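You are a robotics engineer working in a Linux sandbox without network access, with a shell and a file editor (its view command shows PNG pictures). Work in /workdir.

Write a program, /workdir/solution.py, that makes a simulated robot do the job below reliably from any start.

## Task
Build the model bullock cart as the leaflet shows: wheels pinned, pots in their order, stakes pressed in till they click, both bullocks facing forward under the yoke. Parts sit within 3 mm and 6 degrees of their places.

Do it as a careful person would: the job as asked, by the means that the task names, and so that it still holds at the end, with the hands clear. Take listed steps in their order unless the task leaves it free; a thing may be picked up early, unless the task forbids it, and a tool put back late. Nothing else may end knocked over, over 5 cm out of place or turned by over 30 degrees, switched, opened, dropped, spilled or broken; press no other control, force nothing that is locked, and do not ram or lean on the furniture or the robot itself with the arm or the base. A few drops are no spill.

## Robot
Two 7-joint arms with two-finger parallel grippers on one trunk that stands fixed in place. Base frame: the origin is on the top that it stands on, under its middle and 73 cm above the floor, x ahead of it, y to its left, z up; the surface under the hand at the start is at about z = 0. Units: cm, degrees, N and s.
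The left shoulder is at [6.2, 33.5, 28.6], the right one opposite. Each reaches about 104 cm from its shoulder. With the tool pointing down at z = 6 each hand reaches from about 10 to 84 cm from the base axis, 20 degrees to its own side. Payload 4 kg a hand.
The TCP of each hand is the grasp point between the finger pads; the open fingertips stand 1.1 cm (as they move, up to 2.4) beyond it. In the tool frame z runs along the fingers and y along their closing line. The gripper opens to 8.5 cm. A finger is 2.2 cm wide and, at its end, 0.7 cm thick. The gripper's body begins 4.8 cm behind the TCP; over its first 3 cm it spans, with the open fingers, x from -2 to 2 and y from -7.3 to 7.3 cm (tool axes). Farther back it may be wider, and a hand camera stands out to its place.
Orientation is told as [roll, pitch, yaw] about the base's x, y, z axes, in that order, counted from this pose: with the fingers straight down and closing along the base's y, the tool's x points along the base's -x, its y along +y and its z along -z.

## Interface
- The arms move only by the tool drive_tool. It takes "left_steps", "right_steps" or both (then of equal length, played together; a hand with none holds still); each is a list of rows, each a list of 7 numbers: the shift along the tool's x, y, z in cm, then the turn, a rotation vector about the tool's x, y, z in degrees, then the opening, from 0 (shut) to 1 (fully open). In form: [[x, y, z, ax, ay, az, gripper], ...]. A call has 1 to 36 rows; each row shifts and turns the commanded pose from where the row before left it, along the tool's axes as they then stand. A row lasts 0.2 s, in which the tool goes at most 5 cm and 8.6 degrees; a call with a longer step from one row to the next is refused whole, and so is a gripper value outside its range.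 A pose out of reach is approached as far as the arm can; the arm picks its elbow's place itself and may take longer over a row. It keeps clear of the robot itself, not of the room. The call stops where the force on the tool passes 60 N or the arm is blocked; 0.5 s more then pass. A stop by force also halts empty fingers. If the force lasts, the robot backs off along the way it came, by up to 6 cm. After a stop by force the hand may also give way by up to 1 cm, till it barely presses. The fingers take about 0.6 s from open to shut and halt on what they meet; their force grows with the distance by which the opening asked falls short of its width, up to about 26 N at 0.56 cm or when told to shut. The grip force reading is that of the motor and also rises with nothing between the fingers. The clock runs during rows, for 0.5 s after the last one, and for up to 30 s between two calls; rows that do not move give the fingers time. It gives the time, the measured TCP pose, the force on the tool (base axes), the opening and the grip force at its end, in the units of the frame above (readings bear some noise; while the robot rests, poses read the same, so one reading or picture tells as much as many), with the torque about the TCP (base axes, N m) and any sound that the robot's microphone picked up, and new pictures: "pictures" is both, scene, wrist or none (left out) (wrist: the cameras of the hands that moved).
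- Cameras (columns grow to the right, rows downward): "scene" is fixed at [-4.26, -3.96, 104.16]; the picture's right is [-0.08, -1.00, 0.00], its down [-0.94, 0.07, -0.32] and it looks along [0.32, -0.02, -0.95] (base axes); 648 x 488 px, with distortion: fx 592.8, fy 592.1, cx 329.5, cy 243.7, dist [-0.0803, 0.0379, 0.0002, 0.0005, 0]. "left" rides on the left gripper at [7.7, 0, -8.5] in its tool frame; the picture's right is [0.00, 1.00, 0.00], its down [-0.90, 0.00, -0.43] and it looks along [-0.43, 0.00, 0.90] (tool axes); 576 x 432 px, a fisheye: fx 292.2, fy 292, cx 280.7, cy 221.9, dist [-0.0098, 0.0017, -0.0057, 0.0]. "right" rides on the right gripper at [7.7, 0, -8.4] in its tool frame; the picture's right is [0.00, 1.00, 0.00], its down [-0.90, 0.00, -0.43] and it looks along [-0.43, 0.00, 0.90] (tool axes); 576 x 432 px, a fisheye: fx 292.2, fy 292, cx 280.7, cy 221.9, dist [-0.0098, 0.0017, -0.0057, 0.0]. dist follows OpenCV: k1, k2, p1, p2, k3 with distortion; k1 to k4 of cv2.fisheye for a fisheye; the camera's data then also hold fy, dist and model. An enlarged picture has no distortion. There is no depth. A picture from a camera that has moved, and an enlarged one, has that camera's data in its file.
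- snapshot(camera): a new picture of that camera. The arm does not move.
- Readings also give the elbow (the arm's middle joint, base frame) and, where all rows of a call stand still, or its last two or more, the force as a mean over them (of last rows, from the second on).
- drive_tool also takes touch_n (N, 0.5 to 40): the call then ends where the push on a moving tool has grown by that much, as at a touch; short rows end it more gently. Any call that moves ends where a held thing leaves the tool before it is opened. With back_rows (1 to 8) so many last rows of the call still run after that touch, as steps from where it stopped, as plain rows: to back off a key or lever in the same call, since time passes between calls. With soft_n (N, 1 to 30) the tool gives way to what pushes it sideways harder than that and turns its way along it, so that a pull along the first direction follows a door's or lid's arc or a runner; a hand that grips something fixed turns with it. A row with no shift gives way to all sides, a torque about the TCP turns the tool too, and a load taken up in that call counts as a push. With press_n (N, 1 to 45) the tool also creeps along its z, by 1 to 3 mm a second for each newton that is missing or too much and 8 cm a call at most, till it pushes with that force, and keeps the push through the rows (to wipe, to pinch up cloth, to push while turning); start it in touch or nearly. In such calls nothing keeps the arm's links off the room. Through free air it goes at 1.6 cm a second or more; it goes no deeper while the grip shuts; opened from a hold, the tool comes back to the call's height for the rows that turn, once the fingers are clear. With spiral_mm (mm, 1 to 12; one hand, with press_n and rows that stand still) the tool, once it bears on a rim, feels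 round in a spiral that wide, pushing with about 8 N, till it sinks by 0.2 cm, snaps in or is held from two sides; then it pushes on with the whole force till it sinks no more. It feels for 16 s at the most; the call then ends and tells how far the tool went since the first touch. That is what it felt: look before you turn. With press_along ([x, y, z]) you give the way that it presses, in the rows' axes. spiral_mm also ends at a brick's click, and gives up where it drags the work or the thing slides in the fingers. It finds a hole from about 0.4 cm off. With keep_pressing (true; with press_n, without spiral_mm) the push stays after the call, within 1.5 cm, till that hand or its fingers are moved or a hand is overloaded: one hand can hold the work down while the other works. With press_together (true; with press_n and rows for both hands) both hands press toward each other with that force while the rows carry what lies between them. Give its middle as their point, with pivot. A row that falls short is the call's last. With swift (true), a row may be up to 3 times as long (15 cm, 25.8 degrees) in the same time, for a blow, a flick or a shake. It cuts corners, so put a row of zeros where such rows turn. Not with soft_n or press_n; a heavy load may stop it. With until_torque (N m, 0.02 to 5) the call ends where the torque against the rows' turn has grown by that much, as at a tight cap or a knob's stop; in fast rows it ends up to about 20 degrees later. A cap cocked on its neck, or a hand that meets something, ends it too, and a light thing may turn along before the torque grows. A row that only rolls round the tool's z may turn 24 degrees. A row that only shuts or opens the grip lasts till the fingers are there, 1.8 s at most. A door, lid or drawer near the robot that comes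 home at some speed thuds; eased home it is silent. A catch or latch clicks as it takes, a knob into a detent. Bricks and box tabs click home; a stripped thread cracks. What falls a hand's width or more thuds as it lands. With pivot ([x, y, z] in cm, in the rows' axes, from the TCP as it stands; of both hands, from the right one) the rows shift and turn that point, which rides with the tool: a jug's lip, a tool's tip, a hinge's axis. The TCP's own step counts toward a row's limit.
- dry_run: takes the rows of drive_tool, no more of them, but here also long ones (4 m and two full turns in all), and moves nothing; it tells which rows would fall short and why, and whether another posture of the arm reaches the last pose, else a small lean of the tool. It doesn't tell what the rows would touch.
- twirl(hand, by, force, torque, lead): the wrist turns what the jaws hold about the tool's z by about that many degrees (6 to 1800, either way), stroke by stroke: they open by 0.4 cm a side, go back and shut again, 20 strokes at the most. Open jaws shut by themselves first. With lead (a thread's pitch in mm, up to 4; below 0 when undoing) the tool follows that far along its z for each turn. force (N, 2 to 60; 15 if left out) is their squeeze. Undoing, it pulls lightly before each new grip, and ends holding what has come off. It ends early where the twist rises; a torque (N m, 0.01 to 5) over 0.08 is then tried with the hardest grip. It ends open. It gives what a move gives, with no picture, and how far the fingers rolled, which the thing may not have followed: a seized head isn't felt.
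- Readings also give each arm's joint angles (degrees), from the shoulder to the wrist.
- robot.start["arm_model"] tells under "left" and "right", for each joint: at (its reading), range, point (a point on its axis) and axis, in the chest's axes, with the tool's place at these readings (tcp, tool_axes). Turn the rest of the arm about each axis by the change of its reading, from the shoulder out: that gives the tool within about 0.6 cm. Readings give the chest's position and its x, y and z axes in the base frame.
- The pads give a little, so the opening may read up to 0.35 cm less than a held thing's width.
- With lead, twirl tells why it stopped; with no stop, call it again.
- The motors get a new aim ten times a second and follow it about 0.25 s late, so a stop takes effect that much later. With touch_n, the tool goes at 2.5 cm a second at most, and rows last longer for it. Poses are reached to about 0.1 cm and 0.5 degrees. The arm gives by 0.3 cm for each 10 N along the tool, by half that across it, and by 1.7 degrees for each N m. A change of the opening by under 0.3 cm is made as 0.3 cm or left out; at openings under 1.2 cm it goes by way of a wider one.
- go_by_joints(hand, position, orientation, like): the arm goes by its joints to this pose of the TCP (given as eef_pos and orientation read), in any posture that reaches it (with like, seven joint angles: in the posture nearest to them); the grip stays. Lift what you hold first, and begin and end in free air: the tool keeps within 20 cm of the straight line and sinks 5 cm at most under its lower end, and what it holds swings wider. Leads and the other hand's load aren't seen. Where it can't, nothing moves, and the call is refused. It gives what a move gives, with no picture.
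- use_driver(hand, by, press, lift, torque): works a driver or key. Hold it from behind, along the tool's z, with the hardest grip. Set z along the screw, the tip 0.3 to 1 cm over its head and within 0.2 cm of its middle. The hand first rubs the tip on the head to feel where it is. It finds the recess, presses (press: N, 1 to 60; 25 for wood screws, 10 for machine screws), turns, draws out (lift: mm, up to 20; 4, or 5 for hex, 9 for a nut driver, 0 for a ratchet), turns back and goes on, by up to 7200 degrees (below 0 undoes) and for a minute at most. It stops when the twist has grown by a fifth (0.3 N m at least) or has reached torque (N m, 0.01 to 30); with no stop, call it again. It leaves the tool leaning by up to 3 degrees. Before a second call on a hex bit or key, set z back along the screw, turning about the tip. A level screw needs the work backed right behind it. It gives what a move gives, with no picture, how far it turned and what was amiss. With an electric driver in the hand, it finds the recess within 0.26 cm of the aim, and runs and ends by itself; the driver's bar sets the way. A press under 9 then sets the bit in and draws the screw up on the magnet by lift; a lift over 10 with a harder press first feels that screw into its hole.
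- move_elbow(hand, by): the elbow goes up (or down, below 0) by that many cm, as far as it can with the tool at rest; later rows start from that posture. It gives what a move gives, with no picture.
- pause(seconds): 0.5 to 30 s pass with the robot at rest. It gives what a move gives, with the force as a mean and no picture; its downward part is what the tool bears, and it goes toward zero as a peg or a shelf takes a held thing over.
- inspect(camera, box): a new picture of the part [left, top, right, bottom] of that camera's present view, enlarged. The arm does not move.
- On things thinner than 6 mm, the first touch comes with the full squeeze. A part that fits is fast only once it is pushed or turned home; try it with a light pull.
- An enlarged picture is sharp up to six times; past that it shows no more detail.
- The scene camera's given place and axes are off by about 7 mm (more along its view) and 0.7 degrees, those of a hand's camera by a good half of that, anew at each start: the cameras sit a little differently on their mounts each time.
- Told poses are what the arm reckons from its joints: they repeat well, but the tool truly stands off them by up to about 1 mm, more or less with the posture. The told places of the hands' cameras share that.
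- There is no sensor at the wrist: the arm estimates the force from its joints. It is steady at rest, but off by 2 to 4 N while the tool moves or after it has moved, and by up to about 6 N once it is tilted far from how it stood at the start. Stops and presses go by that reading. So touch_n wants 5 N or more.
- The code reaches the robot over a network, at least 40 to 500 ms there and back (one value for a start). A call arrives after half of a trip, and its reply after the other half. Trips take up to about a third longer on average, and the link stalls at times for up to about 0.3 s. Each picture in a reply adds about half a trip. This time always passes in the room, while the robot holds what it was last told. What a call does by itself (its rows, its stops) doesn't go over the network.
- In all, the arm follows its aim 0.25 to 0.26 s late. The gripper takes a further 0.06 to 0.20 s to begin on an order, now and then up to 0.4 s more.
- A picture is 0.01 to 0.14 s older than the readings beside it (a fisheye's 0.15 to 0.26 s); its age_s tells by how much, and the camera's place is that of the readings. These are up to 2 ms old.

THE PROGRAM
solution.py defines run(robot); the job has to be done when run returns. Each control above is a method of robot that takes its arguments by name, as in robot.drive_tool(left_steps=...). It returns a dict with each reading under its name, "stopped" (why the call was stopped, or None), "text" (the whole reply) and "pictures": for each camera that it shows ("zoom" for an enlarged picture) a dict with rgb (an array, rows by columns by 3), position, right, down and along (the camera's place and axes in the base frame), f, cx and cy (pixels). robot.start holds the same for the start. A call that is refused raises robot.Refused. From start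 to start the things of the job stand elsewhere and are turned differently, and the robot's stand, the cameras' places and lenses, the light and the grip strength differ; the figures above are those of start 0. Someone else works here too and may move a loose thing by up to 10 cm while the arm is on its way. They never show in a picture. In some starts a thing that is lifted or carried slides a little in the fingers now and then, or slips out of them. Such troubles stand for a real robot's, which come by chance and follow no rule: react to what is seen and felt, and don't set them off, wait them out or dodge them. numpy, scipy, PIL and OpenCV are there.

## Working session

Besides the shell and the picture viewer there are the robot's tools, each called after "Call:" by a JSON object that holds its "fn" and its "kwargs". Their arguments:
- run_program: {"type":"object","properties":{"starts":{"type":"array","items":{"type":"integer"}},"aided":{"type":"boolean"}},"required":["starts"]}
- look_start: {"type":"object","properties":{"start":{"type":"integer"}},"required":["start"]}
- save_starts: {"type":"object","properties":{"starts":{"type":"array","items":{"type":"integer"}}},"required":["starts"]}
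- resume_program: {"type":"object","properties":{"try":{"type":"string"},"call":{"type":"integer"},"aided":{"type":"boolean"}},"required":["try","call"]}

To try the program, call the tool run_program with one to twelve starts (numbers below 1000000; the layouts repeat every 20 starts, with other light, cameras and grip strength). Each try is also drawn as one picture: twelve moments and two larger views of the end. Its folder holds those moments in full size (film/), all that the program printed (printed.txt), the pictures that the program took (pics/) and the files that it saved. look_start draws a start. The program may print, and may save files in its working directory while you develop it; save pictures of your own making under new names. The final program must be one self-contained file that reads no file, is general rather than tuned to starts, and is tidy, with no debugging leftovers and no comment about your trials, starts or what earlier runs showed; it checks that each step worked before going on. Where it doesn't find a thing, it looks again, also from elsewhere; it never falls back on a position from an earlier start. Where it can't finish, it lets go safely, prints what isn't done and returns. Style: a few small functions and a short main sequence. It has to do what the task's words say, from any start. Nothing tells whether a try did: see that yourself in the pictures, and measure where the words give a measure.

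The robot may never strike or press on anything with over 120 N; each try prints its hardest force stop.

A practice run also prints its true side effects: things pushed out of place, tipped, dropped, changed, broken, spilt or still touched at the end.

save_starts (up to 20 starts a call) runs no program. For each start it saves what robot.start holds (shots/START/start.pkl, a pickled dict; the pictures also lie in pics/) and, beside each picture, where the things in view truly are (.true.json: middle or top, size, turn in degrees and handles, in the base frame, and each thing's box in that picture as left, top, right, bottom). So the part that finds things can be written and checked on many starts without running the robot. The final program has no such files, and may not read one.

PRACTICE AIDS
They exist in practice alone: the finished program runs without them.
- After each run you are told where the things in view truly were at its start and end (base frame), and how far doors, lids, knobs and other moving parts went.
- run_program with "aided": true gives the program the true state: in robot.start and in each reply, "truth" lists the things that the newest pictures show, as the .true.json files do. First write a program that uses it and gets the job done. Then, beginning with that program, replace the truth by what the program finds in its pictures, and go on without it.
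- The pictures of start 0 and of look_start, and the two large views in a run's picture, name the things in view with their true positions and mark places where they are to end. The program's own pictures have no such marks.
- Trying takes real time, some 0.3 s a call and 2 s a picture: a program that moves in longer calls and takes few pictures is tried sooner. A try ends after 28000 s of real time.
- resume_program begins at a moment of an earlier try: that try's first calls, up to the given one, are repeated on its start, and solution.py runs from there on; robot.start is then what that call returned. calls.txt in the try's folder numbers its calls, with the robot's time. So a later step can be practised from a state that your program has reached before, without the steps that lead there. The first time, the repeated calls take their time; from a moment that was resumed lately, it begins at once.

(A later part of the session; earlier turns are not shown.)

Call:
{"fn": "run_program", "kwargs": {"starts": [80,82,83,85,88,89,91,94,95,96]}}

```text
start 80: the program ran to its end; ended at 876 s after 692 calls; force stops 0; side effects: none; picture: runs/031_start80/film.png
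truly, at the start (base frame, cm): cart body middle [30.3, -5.1, 4.8], turned -90.0 degrees; cart wheel middle [21.7, 20.5, 5.1], turned -5.0 degrees; brass linchpin middle [27.0, 25.5, 2.2], turned -5.0 degrees; side rail middle [26.8, -42.2, 1.1], turned 0.0 degrees; toy bullock middle [25.4, -33.4, 5.1], turned 0.0 degrees; cart wheel middle [35.7, 19.2, 5.1], turned -5.0 degrees; brass linchpin middle [31.4, 25.1, 2.2], turned -5.0 degrees; side rail middle [26.8, -38.0, 1.1], turned 0.0 degrees; toy bullock middle [25.4, -28.2, 5.1], turned 0.0 degrees; orange pot middle [42.3, -29.0, 3.1], turned 0.0 degrees; purple pot middle [42.3, -41.4, 3.1], turned 0.0 degrees; teal pot middle [42.3, -35.2, 3.1], turned 0.0 degrees; red yoke middle [37.4, -32.7, 1.1], turned 0.0 degrees; yellow stake middle [18.9, 33.0, 3.5], turned -5.0 degrees; yellow stake middle [23.3, 32.6, 3.5], turned -5.0 degrees; yellow stake middle [27.6, 32.2, 3.5], turned -5.0 degrees
truly, at the end (base frame, cm): cart body middle [30.3, -5.1, 4.8], turned -90.0 degrees; cart wheel middle [35.9, 3.5, 6.3], turned -90.0 degrees; brass linchpin middle [22.6, 3.4, 6.8], turned 174.0 degrees; side rail middle [27.0, 3.4, 12.3], turned 90.0 degrees; toy bullock middle [34.1, -12.5, 6.1], turned -90.0 degrees; cart wheel middle [24.5, 3.4, 6.3], turned -90.0 degrees; brass linchpin middle [37.8, 3.5, 6.8], turned -6.0 degrees; side rail middle [33.5, 3.4, 12.3], turned 90.0 degrees; toy bullock middle [26.6, -12.7, 6.1], turned -90.0 degrees; orange pot middle [30.3, 8.0, 10.2], turned 61.0 degrees; purple pot middle [30.3, 3.4, 10.2], turned 74.0 degrees; teal pot middle [30.3, -1.2, 10.2], turned 60.0 degrees; red yoke middle [30.4, -14.8, 8.7], turned -90.0 degrees; yellow stake middle [33.5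, -2.5, 10.4], turned 8.0 degrees; yellow stake middle [27.1, -2.6, 10.4], turned -173.0 degrees; yellow stake middle [27.0, 3.4, 10.4], turned 173.0 degrees

start 82: the program ran to its end; ended at 1261 s after 794 calls; force stops 0; side effects: none; picture: runs/031_start82/film.png
truly, at the start (base frame, cm): cart body middle [35.8, -4.5, 4.8], turned 93.0 degrees; cart wheel middle [22.6, 21.0, 5.1], turned 0.0 degrees; brass linchpin middle [27.4, 26.5, 2.2], turned 0.0 degrees; side rail middle [26.0, -41.8, 1.1], turned 0.0 degrees; toy bullock middle [24.5, -33.0, 5.1], turned 0.0 degrees; cart wheel middle [36.6, 21.1, 5.1], turned 0.0 degrees; brass linchpin middle [31.8, 26.5, 2.2], turned 0.0 degrees; side rail middle [26.0, -37.6, 1.1], turned 0.0 degrees; toy bullock middle [24.5, -27.8, 5.1], turned 0.0 degrees; orange pot middle [41.5, -28.6, 3.1], turned 0.0 degrees; purple pot middle [41.5, -41.0, 3.1], turned 0.0 degrees; teal pot middle [41.5, -34.8, 3.1], turned 0.0 degrees; red yoke middle [36.6, -32.3, 1.1], turned 0.0 degrees; yellow stake middle [18.6, 33.2, 3.5], turned 0.0 degrees; yellow stake middle [23.0, 33.2, 3.5], turned 0.0 degrees; yellow stake middle [27.4, 33.2, 3.5], turned 0.0 degrees
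truly, at the end (base frame, cm): cart body middle [35.8, -4.5, 4.8], turned 93.0 degrees; cart wheel middle [30.5, -13.2, 6.3], turned -87.0 degrees; brass linchpin middle [28.5, -13.3, 6.8], turned -177.0 degrees; side rail middle [39.4, -12.9, 12.3], turned -88.0 degrees; toy bullock middle [31.7, 2.8, 6.1], turned 93.0 degrees; cart wheel middle [42.0, -12.7, 6.3], turned -87.0 degrees; brass linchpin middle [43.8, -12.6, 6.8], turned 17.0 degrees; side rail middle [33.1, -13.1, 12.3], turned -87.0 degrees; toy bullock middle [39.3, 3.2, 6.1], turned 93.0 degrees; orange pot middle [36.5, -17.6, 10.2], turned 32.0 degrees; purple pot middle [36.1, -13.0, 10.2], turned 48.0 degrees; teal pot middle [36.0, -8.4, 10.2], turned 48.0 degrees; red yoke middle [35.4, 5.3, 8.7], turned -88.0 degrees; yellow stake middle [32.7, -7.1, 10.4], turned -178.0 degrees; yellow stake middle [33.0, -13.1, 10.4], turned -134.0 degrees; yellow stake middle [33.3, -19.1, 10.4], turned 65.0 degrees
Trying again: the stake slipped from the left hand's grip.
Trying again: the bullock slipped from the right hand's grip.

start 83: the program ran to its end; ended at 871 s after 687 calls; force stops 0; side effects: none; picture: runs/031_start83/film.png
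truly, at the start (base frame, cm): cart body middle [35.5, 0.6, 4.8], turned -96.0 degrees; cart wheel middle [29.8, 25.7, 5.1], turned 2.0 degrees; brass linchpin middle [34.3, 31.4, 2.2], turned 2.0 degrees; side rail middle [31.6, -39.5, 1.1], turned 5.0 degrees; toy bullock middle [29.4, -30.9, 5.1], turned 5.0 degrees; cart wheel middle [43.7, 26.2, 5.1], turned 2.0 degrees; brass linchpin middle [38.7, 31.5, 2.2], turned 2.0 degrees; side rail middle [31.3, -35.4, 1.1], turned 5.0 degrees; toy bullock middle [29.0, -25.7, 5.1], turned 5.0 degrees; orange pot middle [46.0, -25.1, 3.1], turned 5.0 degrees; purple pot middle [47.0, -37.4, 3.1], turned 5.0 degrees; teal pot middle [46.5, -31.3, 3.1], turned 5.0 degrees; red yoke middle [41.4, -29.2, 1.1], turned 5.0 degrees; yellow stake middle [25.3, 37.7, 3.5], turned 2.0 degrees; yellow stake middle [29.7, 37.9, 3.5], turned 2.0 degrees; yellow stake middle [34.1, 38.1, 3.5], turned 2.0 degrees
truly, at the end (base frame, cm): cart body middle [35.7, 0.6, 4.8], turned -96.0 degrees; cart wheel middle [42.2, 8.4, 6.3], turned -96.0 degrees; brass linchpin middle [44.1, 8.3, 6.8], turned 2.0 degrees; side rail middle [33.4, 9.4, 12.3], turned 84.0 degrees; toy bullock middle [31.1, -6.5, 6.1], turned -97.0 degrees; cart wheel middle [30.9, 9.6, 6.3], turned -96.0 degrees; brass linchpin middle [28.9, 9.8, 6.8], turned -51.0 degrees; side rail middle [39.7, 8.7, 12.3], turned 84.0 degrees; toy bullock middle [38.7, -7.3, 6.1], turned -96.0 degrees; orange pot middle [37.0, 13.6, 10.2], turned 58.0 degrees; purple pot middle [36.5, 9.1, 10.2], turned 58.0 degrees; teal pot middle [36.1, 4.5, 10.2], turned 59.0 degrees; red yoke middle [34.7, -9.2, 8.7], turned -96.0 degrees; yellow stake middle [39.1, 2.7, 10.4],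 turned -35.0 degrees; yellow stake middle [39.7, 8.7, 10.4], turned -50.0 degrees; yellow stake middle [40.4, 14.7, 10.4], turned -4.0 degrees

start 85: the program ran to its end; ended at 1030 s after 719 calls; force stops 0; side effects: none; picture: runs/031_start85/film.png
truly, at the start (base frame, cm): cart body middle [32.0, 0.3, 4.8], turned -102.0 degrees; cart wheel middle [24.8, 24.8, 5.1], turned 0.0 degrees; brass linchpin middle [29.6, 30.3, 2.2], turned 0.0 degrees; side rail middle [25.9, -37.3, 1.1], turned 1.0 degrees; toy bullock middle [24.3, -28.5, 5.1], turned 1.0 degrees; cart wheel middle [38.8, 24.8, 5.1], turned 0.0 degrees; brass linchpin middle [34.0, 30.3, 2.2], turned 0.0 degrees; side rail middle [25.8, -33.1, 1.1], turned 1.0 degrees; toy bullock middle [24.2, -23.3, 5.1], turned 1.0 degrees; orange pot middle [41.2, -23.9, 3.1], turned 1.0 degrees; purple pot middle [41.3, -36.3, 3.1], turned 1.0 degrees; teal pot middle [41.3, -30.1, 3.1], turned 1.0 degrees; red yoke middle [36.3, -27.6, 1.1], turned 1.0 degrees; yellow stake middle [20.8, 37.0, 3.5], turned 0.0 degrees; yellow stake middle [25.2, 37.0, 3.5], turned 0.0 degrees; yellow stake middle [29.6, 37.0, 3.5], turned 0.0 degrees
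truly, at the end (base frame, cm): cart body middle [32.0, 0.3, 4.8], turned -102.0 degrees; cart wheel middle [39.3, 7.4, 6.3], turned -102.0 degrees; brass linchpin middle [41.2, 7.0, 6.8], turned -27.0 degrees; side rail middle [30.6, 9.3, 12.3], turned 78.0 degrees; toy bullock middle [34.2, -7.9, 6.1], turned -102.0 degrees; cart wheel middle [28.2, 9.8, 6.3], turned -102.0 degrees; brass linchpin middle [26.2, 10.2, 6.8], turned 168.0 degrees; side rail middle [36.8, 7.9, 12.3], turned 78.0 degrees; toy bullock middle [26.8, -6.3, 6.1], turned -102.0 degrees; orange pot middle [34.7, 13.1, 10.2], turned 49.0 degrees; purple pot middle [33.8, 8.6, 10.2], turned 64.0 degrees; teal pot middle [32.8, 4.0, 10.2], turned 49.0 degrees; red yoke middle [30.0, -9.3, 8.7], turned -101.0 degrees; yellow stake middle [35.7, 2.1, 10.4], turned -42.0 degrees; yellow stake middle [36.9, 7.9, 10.4], turned -42.0 degrees; yellow stake middle [38.1, 13.8, 10.4], turned -57.0 degrees
Trying again: the rail slipped from the right hand's grip.
Trying again: the rail slipped from the right hand's grip.

start 88: the program ran to its end; ended at 925 s after 693 calls; force stops 0; side effects: none; picture: runs/031_start88/film.png
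truly, at the start (base frame, cm): cart body middle [34.5, -10.2, 4.8], turned -84.0 degrees; cart wheel middle [22.3, 14.8, 5.1], turned -3.0 degrees; brass linchpin middle [27.4, 20.1, 2.2], turned -3.0 degrees; side rail middle [26.8, -47.2, 1.1], turned 0.0 degrees; toy bullock middle [25.4, -38.4, 5.1], turned 0.0 degrees; cart wheel middle [36.3, 14.1, 5.1], turned -3.0 degrees; brass linchpin middle [31.8, 19.8, 2.2], turned -3.0 degrees; side rail middle [26.8, -43.0, 1.1], turned 0.0 degrees; toy bullock middle [25.4, -33.2, 5.1], turned 0.0 degrees; orange pot middle [42.3, -34.0, 3.1], turned 0.0 degrees; purple pot middle [42.3, -46.4, 3.1], turned 0.0 degrees; teal pot middle [42.3, -40.2, 3.1], turned 0.0 degrees; red yoke middle [37.4, -37.7, 1.1], turned 0.0 degrees; yellow stake middle [19.0, 27.2, 3.5], turned -3.0 degrees; yellow stake middle [23.4, 27.0, 3.5], turned -3.0 degrees; yellow stake middle [27.8, 26.7, 3.5], turned -3.0 degrees
truly, at the end (base frame, cm): cart body middle [34.5, -10.2, 4.8], turned -84.0 degrees; cart wheel middle [39.3, -1.1, 6.3], turned -84.0 degrees; brass linchpin middle [26.1, -2.6, 6.8], turned -162.0 degrees; side rail middle [30.4, -2.2, 12.3], turned 96.0 degrees; toy bullock middle [31.6, -18.1, 6.1], turned -85.0 degrees; cart wheel middle [28.0, -2.4, 6.3], turned -84.0 degrees; brass linchpin middle [41.2, -0.9, 6.8], turned 33.0 degrees; side rail middle [36.8, -1.3, 12.3], turned 96.0 degrees; toy bullock middle [39.1, -17.2, 6.1], turned -85.0 degrees; orange pot middle [33.0, 2.9, 10.2], turned 51.0 degrees; purple pot middle [33.6, -1.8, 10.2], turned 66.0 degrees; teal pot middle [34.1, -6.2, 10.2], turned 66.0 degrees; red yoke middle [35.6, -19.9, 8.7], turned 96.0 degrees; yellow stake middle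 [37.4, -7.4, 10.4], turned 62.0 degrees; yellow stake middle [36.8, -1.4, 10.4], turned 4.0 degrees; yellow stake middle [36.2, 4.6, 10.4], turned -12.0 degrees

start 89: the program ran to its end; ended at 1002 s after 746 calls; force stops 0; side effects: none; picture: runs/031_start89/film.png
truly, at the start (base frame, cm): cart body middle [28.5, -15.0, 4.8], turned -82.0 degrees; cart wheel middle [17.8, 11.2, 5.1], turned -4.0 degrees; brass linchpin middle [22.9, 16.4, 2.2], turned -4.0 degrees; side rail middle [21.8, -52.2, 1.1], turned 0.0 degrees; toy bullock middle [20.4, -43.4, 5.1], turned 0.0 degrees; cart wheel middle [31.7, 10.2, 5.1], turned -4.0 degrees; brass linchpin middle [27.3, 16.1, 2.2], turned -4.0 degrees; side rail middle [21.8, -48.0, 1.1], turned 0.0 degrees; toy bullock middle [20.4, -38.2, 5.1], turned 0.0 degrees; orange pot middle [37.3, -39.0, 3.1], turned 0.0 degrees; purple pot middle [37.3, -51.4, 3.1], turned 0.0 degrees; teal pot middle [37.3, -45.2, 3.1], turned 0.0 degrees; red yoke middle [32.4, -42.7, 1.1], turned 0.0 degrees; yellow stake middle [14.7, 23.7, 3.5], turned -4.0 degrees; yellow stake middle [19.0, 23.4, 3.5], turned -4.0 degrees; yellow stake middle [23.4, 23.1, 3.5], turned -4.0 degrees
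truly, at the end (base frame, cm): cart body middle [28.5, -15.0, 4.8], turned -82.0 degrees; cart wheel middle [32.9, -5.8, 6.3], turned -82.0 degrees; brass linchpin middle [34.9, -5.5, 6.8], turned 34.0 degrees; side rail middle [24.0, -7.0, 12.3], turned 98.0 degrees; toy bullock middle [25.8, -23.0, 6.1], turned -82.0 degrees; cart wheel middle [21.7, -7.4, 6.3], turned -82.0 degrees; brass linchpin middle [19.8, -7.6, 6.8], turned -130.0 degrees; side rail middle [30.4, -6.2, 12.3], turned 98.0 degrees; toy bullock middle [33.3, -21.9, 6.1], turned -82.0 degrees; orange pot middle [26.6, -2.0, 10.2], turned 68.0 degrees; purple pot middle [27.3, -6.6, 10.2], turned 83.0 degrees; teal pot middle [28.0, -11.1, 10.2], turned 79.0 degrees; red yoke middle [29.9, -24.7, 8.7], turned 98.0 degrees; yellow stake middle [31.3, -12.1, 10.4], turned 52.0 degrees; yellow stake middle [30.5, -6.1, 10.4], turned 34.0 degrees; yellow stake middle [29.6, -0.2, 10.4], turned 19.0 degrees
Trying again: the teal pot is not where it was.

start 91: the program ran to its end; ended at 1168 s after 728 calls; force stops 0; side effects: none; picture: runs/031_start91/film.png
truly, at the start (base frame, cm): cart body middle [38.2, 4.6, 4.8], turned -84.0 degrees; cart wheel middle [28.6, 30.9, 5.1], turned 2.0 degrees; brass linchpin middle [33.1, 36.6, 2.2], turned 2.0 degrees; side rail middle [30.9, -33.4, 1.1], turned -1.0 degrees; toy bullock middle [29.5, -24.6, 5.1], turned -1.0 degrees; cart wheel middle [42.6, 31.4, 5.1], turned 2.0 degrees; brass linchpin middle [37.5, 36.8, 2.2], turned 2.0 degrees; side rail middle [30.9, -29.2, 1.1], turned -1.0 degrees; toy bullock middle [29.6, -19.4, 5.1], turned -1.0 degrees; orange pot middle [46.5, -20.4, 3.1], turned -1.0 degrees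; purple pot middle [46.4, -32.8, 3.1], turned -1.0 degrees; teal pot middle [46.5, -26.6, 3.1], turned -1.0 degrees; red yoke middle [41.6, -24.0, 1.1], turned -1.0 degrees; yellow stake middle [24.1, 42.9, 3.5], turned 2.0 degrees; yellow stake middle [28.5, 43.1, 3.5], turned 2.0 degrees; yellow stake middle [32.9, 43.3, 3.5], turned 2.0 degrees
truly, at the end (base frame, cm): cart body middle [30.9, 4.0, 4.8], turned -85.0 degrees; cart wheel middle [35.8, 12.9, 6.3], turned -85.0 degrees; brass linchpin middle [37.7, 13.1, 6.8], turned 8.0 degrees; side rail middle [26.9, 12.1, 12.3], turned 95.0 degrees; toy bullock middle [35.3, -3.1, 6.1], turned -85.0 degrees; cart wheel middle [24.5, 11.9, 6.3], turned -85.0 degrees; brass linchpin middle [22.5, 11.8, 6.8], turned -166.0 degrees; side rail middle [33.2, 12.7, 12.3], turned 95.0 degrees; toy bullock middle [27.8, -3.9, 6.1], turned -85.0 degrees; orange pot middle [29.8, 16.9, 10.2], turned 69.0 degrees; purple pot middle [30.1, 12.4, 10.2], turned 63.0 degrees; teal pot middle [30.6, 7.8, 10.2], turned 49.0 degrees; red yoke middle [31.8, -5.8, 8.7], turned -85.0 degrees; yellow stake middle [33.9, 6.7, 10.4], turned -70.0 degrees; yellow stake middle [33.3, 12.7, 10.4], turned -29.0 degrees; yellow stake middle [32.8, 18.7, 10.4], turned -8.0 degrees

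start 94: the program ran to its end; ended at 939 s after 739 calls; force stops 0; side effects: none; picture: runs/031_start94/film.png
truly, at the start (base frame, cm): cart body middle [37.8, -9.2, 4.8], turned -92.0 degrees; cart wheel middle [28.6, 14.6, 5.1], turned 0.0 degrees; brass linchpin middle [33.5, 20.1, 2.2], turned 0.0 degrees; side rail middle [31.1, -46.7, 1.1], turned 4.0 degrees; toy bullock middle [29.1, -38.0, 5.1], turned 4.0 degrees; cart wheel middle [42.6, 14.6, 5.1], turned 0.0 degrees; brass linchpin middle [37.9, 20.1, 2.2], turned 0.0 degrees; side rail middle [30.8, -42.5, 1.1], turned 4.0 degrees; toy bullock middle [28.7, -32.8, 5.1], turned 4.0 degrees; orange pot middle [45.7, -32.5, 3.1], turned 4.0 degrees; purple pot middle [46.5, -44.8, 3.1], turned 4.0 degrees; teal pot middle [46.1, -38.6, 3.1], turned 4.0 degrees; red yoke middle [41.0, -36.5, 1.1], turned 4.0 degrees; yellow stake middle [24.7, 26.8, 3.5], turned 0.0 degrees; yellow stake middle [29.1, 26.8, 3.5], turned 0.0 degrees; yellow stake middle [33.5, 26.8, 3.5], turned 0.0 degrees
truly, at the end (base frame, cm): cart body middle [37.8, -9.2, 4.8], turned -92.0 degrees; cart wheel middle [44.0, -0.9, 6.3], turned -92.0 degrees; brass linchpin middle [45.6, -1.0, 6.8], turned 27.0 degrees; side rail middle [34.8, -0.6, 12.3], turned 88.0 degrees; toy bullock middle [33.7, -16.6, 6.1], turned -92.0 degrees; cart wheel middle [32.3, -0.6, 6.3], turned -92.0 degrees; brass linchpin middle [30.3, -0.5, 6.8], turned -17.0 degrees; side rail middle [41.1, -0.8, 12.3], turned 88.0 degrees; toy bullock middle [41.3, -16.9, 6.1], turned -92.0 degrees; orange pot middle [38.1, 3.8, 10.2], turned 52.0 degrees; purple pot middle [37.9, -0.7, 10.2], turned 62.0 degrees; teal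 pot middle [38.0, -5.4, 10.2], turned 48.0 degrees; red yoke middle [37.4, -19.0, 8.7], turned 88.0 degrees; yellow stake middle [41.0, -6.8, 10.4], turned 13.0 degrees; yellow stake middle [41.2, -0.8, 10.4], turned -32.0 degrees; yellow stake middle [41.4, 5.2, 10.4], turned 28.0 degrees
Trying again: the wheel does not sit right.
Trying again: the rail slipped from the right hand's grip.

start 95: the program ran to its end; ended at 981 s after 646 calls; force stops 0; side effects: none; picture: runs/031_start95/film.png
truly, at the start (base frame, cm): cart body middle [39.8, 0.0, 4.8], turned -80.0 degrees; cart wheel middle [27.0, 26.2, 5.1], turned -3.0 degrees; brass linchpin middle [32.1, 31.4, 2.2], turned -3.0 degrees; side rail middle [31.8, -37.2, 1.1], turned 0.0 degrees; toy bullock middle [30.4, -28.4, 5.1], turned 0.0 degrees; cart wheel middle [41.0, 25.5, 5.1], turned -3.0 degrees; brass linchpin middle [36.5, 31.2, 2.2], turned -3.0 degrees; side rail middle [31.8, -33.0, 1.1], turned 0.0 degrees; toy bullock middle [30.4, -23.2, 5.1], turned 0.0 degrees; orange pot middle [47.3, -24.0, 3.1], turned 0.0 degrees; purple pot middle [47.3, -36.4, 3.1], turned 0.0 degrees; teal pot middle [47.3, -30.2, 3.1], turned 0.0 degrees; red yoke middle [42.4, -27.7, 1.1], turned 0.0 degrees; yellow stake middle [23.6, 38.5, 3.5], turned -3.0 degrees; yellow stake middle [28.0, 38.3, 3.5], turned -3.0 degrees; yellow stake middle [32.4, 38.1, 3.5], turned -3.0 degrees
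truly, at the end (base frame, cm): cart body middle [39.9, 0.0, 4.8], turned -80.0 degrees; cart wheel middle [44.0, 9.4, 6.3], turned -80.0 degrees; brass linchpin middle [45.8, 9.7, 6.8], turned -16.0 degrees; side rail middle [35.2, 7.8, 12.3], turned 101.0 degrees; toy bullock middle [37.5, -8.0, 6.1], turned -80.0 degrees; cart wheel middle [32.7, 7.3, 6.3], turned -80.0 degrees; brass linchpin middle [30.8, 6.9, 6.8], turned 84.0 degrees; side rail middle [41.4, 9.0, 12.3], turned 100.0 degrees; toy bullock middle [45.0, -6.7, 6.1], turned -80.0 degrees; orange pot middle [37.6, 12.9, 10.2], turned 56.0 degrees; purple pot middle [38.3, 8.3, 10.2], turned 55.0 degrees; teal pot middle [39.1, 3.9, 10.2], turned 56.0 degrees; red yoke middle [41.7, -9.6, 8.7], turned -80.0 degrees; yellow stake middle [42.6, 3.0, 10.4], turned -7.0 degrees; yellow stake middle [41.5, 8.9, 10.4], turned -51.0 degrees; yellow stake middle [40.4, 14.8, 10.4], turned -7.0 degrees

start 96: the program ran to its end; ended at 896 s after 669 calls; force stops 0; side effects: none; picture: runs/031_start96/film.png
truly, at the start (base frame, cm): cart body middle [38.3, -14.5, 4.8], turned -85.0 degrees; cart wheel middle [29.8, 9.8, 5.1], turned 0.0 degrees; brass linchpin middle [34.6, 15.3, 2.2], turned 0.0 degrees; side rail middle [31.2, -51.2, 1.1], turned -2.0 degrees; toy bullock middle [30.1, -42.3, 5.1], turned -2.0 degrees; cart wheel middle [43.8, 9.8, 5.1], turned 0.0 degrees; brass linchpin middle [39.0, 15.3, 2.2], turned 0.0 degrees; side rail middle [31.3, -47.0, 1.1], turned -2.0 degrees; toy bullock middle [30.3, -37.1, 5.1], turned -2.0 degrees; orange pot middle [47.2, -38.6, 3.1], turned -2.0 degrees; purple pot middle [46.7, -51.0, 3.1], turned -2.0 degrees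; teal pot middle [46.9, -44.8, 3.1], turned -2.0 degrees; red yoke middle [42.2, -42.1, 1.1], turned -2.0 degrees; yellow stake middle [25.8, 22.0, 3.5], turned 0.0 degrees; yellow stake middle [30.2, 22.0, 3.5], turned 0.0 degrees; yellow stake middle [34.6, 22.0, 3.5], turned 0.0 degrees
truly, at the end (base frame, cm): cart body middle [38.3, -14.5, 4.8], turned -85.0 degrees; cart wheel middle [43.2, -5.5, 6.3], turned -85.0 degrees; brass linchpin middle [29.9, -6.8, 6.8], turned -160.0 degrees; side rail middle [34.3, -6.3, 12.3], turned 95.0 degrees; toy bullock middle [42.7, -21.7, 6.1], turned -86.0 degrees; cart wheel middle [31.8, -6.6, 6.3], turned -85.0 degrees; brass linchpin middle [45.2, -5.4, 6.8], turned 35.0 degrees; side rail middle [40.7, -5.8, 12.3], turned 96.0 degrees; toy bullock middle [35.2, -22.3, 6.1], turned -86.0 degrees; orange pot middle [37.1, -1.5, 10.2], turned 49.0 degrees; purple pot middle [37.5, -6.0, 10.2], turned 64.0 degrees; teal pot middle [37.9, -10.7, 10.2], turned 48.0 degrees; red yoke middle [39.1, -24.3, 8.7], turned 96.0 degrees; yellow stake middle [41.2, -11.8, 10.4], turned 5.0 degrees; yellow stake middle [40.7, -5.8, 10.4], turned 35.0 degrees; yellow stake middle [40.1, 0.2, 10.4], turned 20.0 degrees
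```

```bash
cd /workdir; ls runs/031_start91; cat runs/031_start91/printed.txt | head; for s in 82 85 89 91 94; do echo "== $s"; grep -n "!!" runs/031_start$s/log.txt; done; grep -n "fit cart" runs/031_start91/log.txt | head -12; cat dev/own.py | head -40
```

```text
calls.txt
film
film.png
fits.pkl
log.txt
pics
printed.txt
replies.pkl
solution.py
states.pkl
== 82
815:!! trouble 10 the stake slipped from the left hand's grip call 389 ['insert', 'approach', '_hover', 'hover']
1376:!! trouble 16 the bullock slipped from the right hand's grip call 657 ['fetch', 'move', 'follow', 'order']
== 85
1043:!! trouble 13 the rail slipped from the right hand's grip call 503 ['fetch', 'move', 'follow', 'order']
== 89
546:!! trouble 6 the teal pot is not where it was call 268 ['fetch', 'grasp']
== 91
== 94
216:!! trouble 1 the wheel does not sit right call 120 ['let_go']
1089:!! trouble 13 the rail slipped from the right hand's grip call 528 ['fetch', 'move', 'follow', 'order']
123:  fit cart mark 0.07 at [37.46 13.14  0.02] step [ 0.24  0.11  0.02 -0.    0.   -0.78]
149:  fit cart mark 0.06 at [37.22 13.15 -0.02] step [ 0.    0.11 -0.02  0.14  0.16  0.43]
151:  fit cart mark 0.68 at [30.02 12.39 -0.06] step [-0.01 -0.   -0.06 -0.02  0.1   0.02]
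163:  fit cart mark 0.92 at [30.   12.41 -0.1 ] step [-0.02  0.02 -0.1   0.11  0.01 -0.19]
167:  fit cart mark 0.90 at [30.05 12.41 -0.07] step [ 0.05 -0.   -0.07  0.16 -0.02 -0.03]
177:  fit cart mark 0.91 at [30.08 12.37 -0.04] step [ 0.03 -0.04 -0.04  0.14 -0.06 -0.07]
181:  fit cart mark 0.88 at [30.09 12.4  -0.04] step [ 0.01  0.03 -0.04  0.08 -0.06  0.04]
184:  fit cart mark 0.85 at [30.14 12.45 -0.04] step [ 0.05  0.05 -0.04  0.19  0.03 -0.07]
188:  fit cart mark 0.84 at [30.14 12.43 -0.03] step [ 0.   -0.02 -0.03  0.15  0.   -0.  ]
233:  fit cart mark 0.84 at [30.13 12.38 -0.04] step [-0.01 -0.05 -0.04  0.11  0.02  0.5 ]
243:  fit cart mark 0.88 at [30.09 12.42 -0.02] step [-0.04  0.03 -0.02  0.09  0.13 -0.37]
247:  fit cart mark 0.88 at [30.13 12.44 -0.03] step [ 0.03  0.03 -0.03  0.05  0.06  0.02]
# what the program itself saw in unaided dev runs: cart drift, low marks, pin leans, retries
exec(open('/workdir/dev/lib.py').read())
import re
for d in sorted(glob.glob(f'/workdir/runs/{sys.argv[1]}*')):
    n=d.split('/')[-1]; log=open(d+'/log.txt').read()
    try: FF=fits(n)
    except Exception: continue
    carts=[f for f in FF if f['kind']=='cart']
    if not carts: continue
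    jumps=[(f['call'],round(float(np.linalg.norm(step_between(f['before'],f['after'])[:2])),2)) for f in carts if len(f['views'])==1]
    pins=[f for f in FF if f['kind']=='linchpin' and f['args'] and f['args'][0]==TOPPLED]
    best={}
    for f in pins:
        if f['mark']>best.get(f['call'],(0,))[0]: best[f['call']]=(f['mark'],round(float(angle_between(f['after'][:3,2],Z)),1))
    seen=[(f['call'],f['kind'][:5],round(float(np.linalg.norm(step_between(f['before'],f['after'])[:3])),2)) for f in FF if len(f['views'])==1 and f['args'] and f['args'][0]==SEATED and f['args'][1]==0.15]
    last=[f for f in FF if len(f['views'])>3 and f['call']==FF[-1]['call']]
    print(n,'cartmin %.2f'%min(f['mark'] for f in carts),'jumps',[j for j in jumps if j[1]>0.3],'off',[s for s in seen if s[2]>0.15],'pins',[(c,v[1]) for c,v in best.items()][-9:],'review',sorted((round(float(f['mark']),2),f['kind'][:5]) for f in last)[:2])
    for l in log.splitlines():
        if l.startswith(('!!','>> Not','>> The')) or re.match(r'\S*(Error|Trouble|_Stop)',l): print('    ',l[:170])
```

View /workdir/runs/031_start94/film.png

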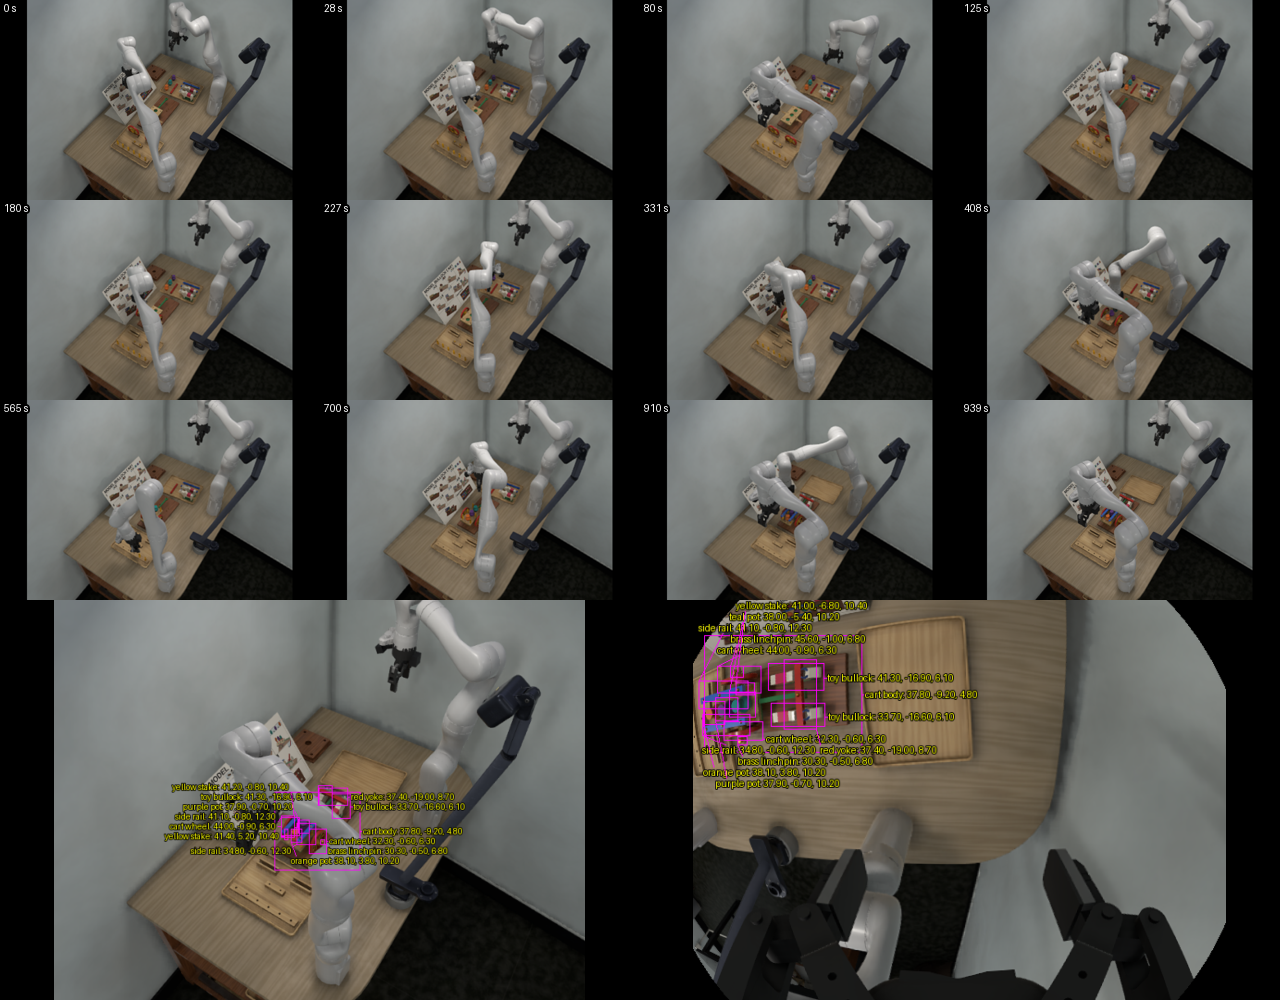

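```bash
cd /workdir; sed -n 150,275p runs/031_start94/log.txt | cut -c1-170 | grep -v "^   #.*[lr] 1r  " | head -100; tail -5 runs/031_start94/log.txt | cut -c1-170; python3 dev/own.py 031
```

```text
   #94 l 4r  [32.4  -0.59 16.75] [-0.5  0.2 87.9] F [ 1.  -0.3 -0.6] w 1.84 
== fill 1 wheel [0.  5.7 6.3] call 94
  direct_way 0.30 l w1.00 0.1s
   #96 l 22r  [28.59 14.76 15.8 ] [ -0.1   0.  179.9] F [ 0.7 -0.6 -0.9] w 2.31 
   #98 snapshot left 
  fit wheel mark 0.77 at [28.6  14.69  5.1 ] step [ 0.04  0.01 -0.   -0.01  0.   -0.4 ]
  fit wheel mark 0.77 at [28.6  14.69  5.1 ] step [ 0.04  0.01 -0.   -0.01  0.   -0.4 ]
  fit wheel mark 0.78 at [28.6  14.69  5.1 ] step [-0.41  0.01  0.   -0.01  0.   -0.4 ]
  fit wheel mark 0.77 at [28.6  14.69  5.1 ] step [ 0.49  0.01 -0.   -0.01  0.   -0.4 ]
  fit wheel mark 0.78 at [28.6  14.69  5.1 ] step [ 0.04 -0.44 -0.   -0.01  0.   -0.41]
  fit wheel mark 0.78 at [28.6  14.69  5.1 ] step [ 0.04  0.46 -0.   -0.01  0.   -0.4 ]
   #99 l 2r  [28.56 14.7  12.7 ] [ -0.1   0.  179.8] F [ 1.  -0.7 -1.2] w 2.31 
   #100 l 4r {'touch_n': 9} [28.64 14.76 10.82] [ -0.1   0.  179.3] F [ 1.5 -0.7  0.2] w 2.31 
   #101 snapshot left 
  fit wheel mark 0.75 at [28.63 14.67  5.1 ] step [ 0.03 -0.02 -0.   -0.05 -0.    0.23]
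  fit wheel mark 0.75 at [28.63 14.67  5.1 ] step [ 0.02 -0.02 -0.   -0.05 -0.    0.24]
  fit wheel mark 0.75 at [28.63 14.67  5.1 ] step [-0.42 -0.02 -0.   -0.05 -0.    0.24]
  fit wheel mark 0.75 at [28.63 14.67  5.1 ] step [ 0.47 -0.02 -0.   -0.05 -0.    0.25]
  fit wheel mark 0.07 at [28.62 15.37  5.1 ] step [ 0.01  0.23  0.    0.    0.04 -9.68]
  fit wheel mark 0.75 at [28.63 14.67  5.1 ] step [ 0.02  0.43 -0.   -0.06 -0.    0.25]
   #103 l 5r  [28.6  14.7  14.87] [ -0.1   0.1 179.2] F [ 2.  -0.9 -0.2] w 1.0 
   #104 inspect left 
  fit wheel mark 0.68 at [-0.08  0.02  5.74] step [-0.03  0.02  0.   -0.05 -0.   -0.06]
  fit wheel mark 0.70 at [-0.08  0.03  5.74] step [-0.04  0.03  0.   -0.07 -0.   -0.11]
  fit wheel mark 0.72 at [-0.09  0.03  5.76] step [-0.04  0.03 -0.28 -0.07 -0.   -0.12]
  fit wheel mark 0.72 at [-0.14  0.02  5.89] step [-0.09  0.02 -0.46  0.    0.   -0.09]
  fit wheel mark 0.75 at [-0.08  0.03  5.76] step [-0.43  0.03  0.01 -0.06  0.   -0.11]
  fit wheel mark 0.75 at [-0.1   0.03  5.78] step [ 0.35  0.03  0.04 -0.04 -0.   -0.12]
   #106 l 14r  [48.41 -1.17 18.19] [-0.2 -0.3 88.1] F [ 0.4  0.  -0.1] w 1.0 
   #107 inspect left 
  fit wheel mark 0.66 at [-0.09  0.04  5.74] step [-0.01  0.01 -0.   -0.1   0.   -0.06]
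  fit wheel mark 0.70 at [-0.1   0.04  5.8 ] step [-0.03  0.02  0.06 -0.11  0.   -0.11]
  fit wheel mark 0.70 at [-0.11  0.04  5.81] step [-0.03  0.02 -0.23 -0.14  0.   -0.11]
  fit wheel mark 0.70 at [-0.12  0.04  5.83] step [-0.04  0.02 -0.51 -0.09 -0.   -0.14]
  fit wheel mark 0.65 at [-0.08  0.04  5.73] step [-0.4   0.02 -0.02 -0.15  0.   -0.08]
  fit wheel mark 0.70 at [-0.1   0.04  5.81] step [ 0.37  0.02  0.06 -0.11  0.   -0.12]
   #108 snapshot left 
  fit cart mark 0.88 at [38.12 -0.65  0.03] step [ 0.15  0.01  0.03  0.18 -0.04  0.06]
   #109 l 5r  [48.26 -1.11 12.  ] [ 0.  -0.2 88.2] F [ 1.2 -0.1 -0.2] w 1.0 
   #110 inspect left 
  fit wheel mark 0.72 at [-0.09  0.05  5.74] step [ 0.    0.01  0.   -0.11  0.   -0.05]
  fit wheel mark 0.71 at [-0.09  0.05  5.75] step [-0.    0.01  0.   -0.18  0.   -0.06]
  fit wheel mark 0.72 at [-0.09  0.05  5.76] step [-0.    0.01 -0.29 -0.16  0.   -0.06]
  fit wheel mark 0.72 at [-0.1   0.05  5.77] step [-0.02  0.01 -0.57 -0.12 -0.   -0.1 ]
  fit wheel mark 0.70 at [-0.08  0.05  5.74] step [-0.39  0.01 -0.01 -0.18  0.   -0.06]
  fit wheel mark 0.70 at [-0.09  0.05  5.75] step [ 0.39  0.01  0.01 -0.17  0.   -0.07]
   #111 snapshot left 
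  fit cart mark 0.92 at [37.95 -0.68 -0.01] step [-0.18 -0.03 -0.01  0.15  0.12  0.02]
   #113 l 5r {'touch_n': 8} [46.95 -1.07 12.09] [ 0.  -0.2 88.2] F [ 1.5 -0.3 -0.9] w 1.0 
   #114 snapshot left 
  fit cart mark 0.92 at [37.91 -0.66 -0.  ] step [-0.03  0.01 -0.    0.12  0.1  -0.04]
   #115 l 15r {'touch_n': 12} [43.63 -0.96 12.03] [-0.5  0.1 87.8] F [ 1.6 -0.4  2.3] w 1.0 
   #116 snapshot left 
  fit cart mark 0.90 at [37.96 -0.69 -0.  ] step [ 0.04 -0.03 -0.    0.11 -0.    0.1 ]
   #119 snapshot left 
  fit cart mark 0.91 at [37.97 -0.68 -0.  ] step [ 0.01  0.   -0.    0.1   0.02 -0.01]
   #120 inspect left 
  fit wheel mark 0.09 at [43.66 -0.89  6.3 ] step [-0.   -0.02  0.    0.13  4.07  2.3 ]
  fit wheel mark 0.74 at [44.02 -0.9   6.29] step [ 0.35 -0.03 -0.01 -0.   -0.02 -0.32]
!! trouble 1 the wheel does not sit right call 120 ['let_go']
>> Trying again: the wheel does not sit right.
== free call 120
   #121 l 4r  [43.41 -0.92 16.84] [ 0.1  0.1 87.8] F [2.3 0.9 1.8] w 1.84 
   #123 l 19r  [28.87 29.17 45.  ] [  -0.1    0.5 -179.9] F [ 1.6 -0.5  1.8] w 1.84 
   #125 l 32r  [35.31 -2.32 24.5 ] [ 0.3  0.1 30. ] F [ 1.9 -1.1  0.6] w 8.52 
   #127 snapshot left 
   #129 l 24r  [40.58 -2.24 24.59] [ -0.2   0.  149.9] F [ 1.6 -0.2 -0.3] w 8.52 
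   #131 snapshot left 
   #133 l 9r  [40.55  0.84 24.49] [   0.3   -0.2 -150.1] F [0.1 0.  0.8] w 8.52 
   #135 snapshot left 
   #137 l 36r  [ 36.34 -14.25  24.45] [ 0.  -0.9 62.1] F [-0.2 -1.3  0.5] w 8.52 
   #138 l 8r  [ 35.   -17.32  24.58] [ 0.2  0.  30.5] F [ 2.2 -0.6 -0.6] w 8.52 
   #140 snapshot left 
   #142 l 20r  [ 36.17 -13.32  24.44] [  0.2  20.  120. ] F [ 1.5 -0.7 -1.2] w 8.52 
   #144 snapshot left 
   #146 l 13r  [ 40.13 -14.23  24.38] [   0.1    0.2 -149.8] F [1.2 0.9 0. ] w 8.52 
   #148 snapshot left 
  fit cart mark 0.70 at [37.95 -0.65  0.01] step [-0.01  0.04  0.01  0.18 -0.02 -0.11]
  fit wheel mark 0.55 at [32.29 -0.48  6.22] step [ 0.04  0.   -0.09 -0.01 -0.45 -0.12]
  fit wheel mark 0.28 at [43.68 -0.87  6.25] step [ 0.03 -0.02 -0.06  0.12  3.71  0.33]
  fit wheel mark 0.50 at [43.89 -0.89  6.23] step [-0.01 -0.03 -0.08  0.02  0.68 -0.42]
  fit wheel mark 0.50 at [43.9  -0.89  6.23] step [-0.25 -0.02 -0.08  0.02  0.63 -0.4 ]
  fit wheel mark 0.18 at [44.38 -0.88  6.25] step [-0.02 -0.   -0.06 -0.21 -6.45 -3.1 ]
  fit wheel mark 0.06 at [44.95 -0.84  6.23] step [ 0.3   0.04 -0.08  0.02  0.66  1.37]
  fit wheel mark 0.08 at [45.02 -0.81  6.28] step [ 0.12  0.08 -0.03  0.07  2.13  1.92]
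  fit wheel mark 0.08 at [45.06 -0.83  6.29] step [-0.08  0.07 -0.02  0.08  2.35  1.5 ]
  fit wheel mark 0.10 at [45.14 -0.84  6.29] step [-0.25  0.07 -0.02  0.09  2.64  0.16]
  fit wheel mark 0.06 at [45.27 -0.9   6.29] step [-0.38  0.02 -0.02  0.05  1.51 -3.2 ]
  fit wheel mark 0.04 at [45.98 -0.89  6.32] step [0.08 0.04 0.01 0.06 1.77 1.14]
  fit wheel mark 0.04 at [46.08 -0.87  6.29] step [-0.07  0.07 -0.02  0.11  3.42  1.97]
  fit wheel mark 0.02 at [46.41 -0.86  6.3 ] step [ 0.02  0.08 -0.01 -0.04 -1.12 -0.16]
  fit wheel mark 0.02 at [46.5  -0.87  6.32] step [-0.14  0.08  0.01 -0.01 -0.47 -2.03]
  fit wheel mark 0.02 at [46.79 -0.9   6.27] step [-0.1   0.06 -0.04 -0.17 -5.14 -3.6 ]
  fit wheel mark 0.01 at [47.12 -0.96  6.3 ] step [-0.03  0.01 -0.01 -0.01 -0.27  7.01]
  fit wheel mark 0.01 at [47.63 -0.89  6.32] step [ 0.23  0.08  0.01  0.08  2.5  -1.3 ]
  fit wheel mark 0.01 at [47.64 -0.9   6.31] step [-0.    0.08  0.    0.09  2.71 -1.26]
== fill 1 wheel [0.  5.7 6.3] call 148
== fill 2 linchpin [ 0.   -7.65  6.9 ] call 148
  direct_way 1.19 l w1.19 6.3s
   #150 l 19r  [37.11 19.87 13.1 ] [   0.2   15.4 -164.7] F [2.1 0.9 1.4] w 2.48 
== free call 735
   #736 r 4r  [ 39.98 -14.27  29.59] [   0.1    0.3 -149.9] F [-1.4  1.9 -0.9] w 8.52 
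   #737 r 1r  [ 40.01 -14.27  29.52] [   0.     0.3 -149.9] F [-1.5  1.8 -0.9] w 8.52 
   #738 r 16r  [ 29.   -46.75  45.03] [  -0.1    0.2 -179.9] F [ 0.7  3.3 -1.1] w 8.52 
   #739 snapshot scene 
031_start80 cartmin 0.47 jumps [] off [] pins [(148, 7.7), (152, 5.0), (183, 8.9), (193, 7.8), (205, 8.5), (217, 7.0), (226, 8.9), (654, 5.6), (662, 4.6)] review [(0.2, 'stake'), (0.23, 'linch')]
031_start82 cartmin 0.48 jumps [] off [(266, 'teal ', 0.16), (599, 'rail', 0.16)] pins [(151, 9.8), (155, 5.9), (161, 6.5), (192, 5.3), (753, 5.0), (761, 13.3)] review [(0.26, 'stake'), (0.28, 'stake')]
     !! trouble 10 the stake slipped from the left hand's grip call 389 ['insert', 'approach', '_hover', 'hover']
     !! trouble 16 the bullock slipped from the right hand's grip call 657 ['fetch', 'move', 'follow', 'order']
031_start83 cartmin 0.53 jumps [] off [(142, 'linch', 0.18)] pins [(164, 6.3), (171, 8.4), (179, 5.1), (215, 8.0), (219, 6.8), (223, 7.2), (234, 5.7), (648, 5.9), (656, 4.3)] review [(0.26, 'stake'), (0.33, 'stake')]
031_start85 cartmin 0.49 jumps [] off [] pins [(150, 7.2), (154, 7.1), (159, 5.7), (191, 7.8), (195, 6.4), (202, 6.5), (207, 4.8), (680, 5.0), (688, 7.2)] review [(0.22, 'stake'), (0.23, 'stake')]
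     !! trouble 13 the rail slipped from the right hand's grip call 503 ['fetch', 'move', 'follow', 'order']
031_start88 cartmin 0.41 jumps [] off [] pins [(155, 7.1), (186, 8.4), (193, 9.8), (200, 9.7), (205, 8.7), (211, 6.1), (218, 5.5), (654, 6.5), (662, 6.2)] review [(0.22, 'linch'), (0.23, 'stake')]
031_start89 cartmin 0.49 jumps [] off [] pins [(151, 8.1), (157, 7.9), (188, 7.1), (193, 7.2), (198, 7.3), (210, 6.0), (709, 7.3), (716, 7.4)] review [(0.25, 'linch'), (0.27, 'stake')]
     !! trouble 6 the teal pot is not where it was call 268 ['fetch', 'grasp']
031_start91 cartmin 0.06 jumps [] off [] pins [(187, 5.2), (218, 7.9), (230, 8.3), (235, 7.0), (239, 7.3), (677, 5.2), (686, 7.4), (692, 9.2), (697, 7.6)] review [(0.24, 'stake'), (0.24, 'stake')]
031_start94 cartmin 0.45 jumps [] off [] pins [(178, 8.0), (184, 7.2), (189, 5.5), (220, 7.5), (227, 6.5), (232, 6.7), (699, 5.4), (707, 4.2)] review [(0.21, 'linch'), (0.22, 'stake')]
     !! trouble 1 the wheel does not sit right call 120 ['let_go']
     !! trouble 13 the rail slipped from the right hand's grip call 528 ['fetch', 'move', 'follow', 'order']
031_start95 cartmin 0.45 jumps [] off [(236, 'orang', 0.18)] pins [(150, 4.8), (157, 5.9), (169, 6.9), (177, 3.9), (210, 5.9), (608, 3.4), (616, 6.5)] review [(0.22, 'stake'), (0.25, 'linch')]
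031_start96 cartmin 0.54 jumps [] off [] pins [(151, 8.4), (157, 6.3), (162, 7.1), (194, 7.0), (203, 4.2), (630, 6.0), (638, 6.0)] review [(0.28, 'linch'), (0.34, 'stake')]
```

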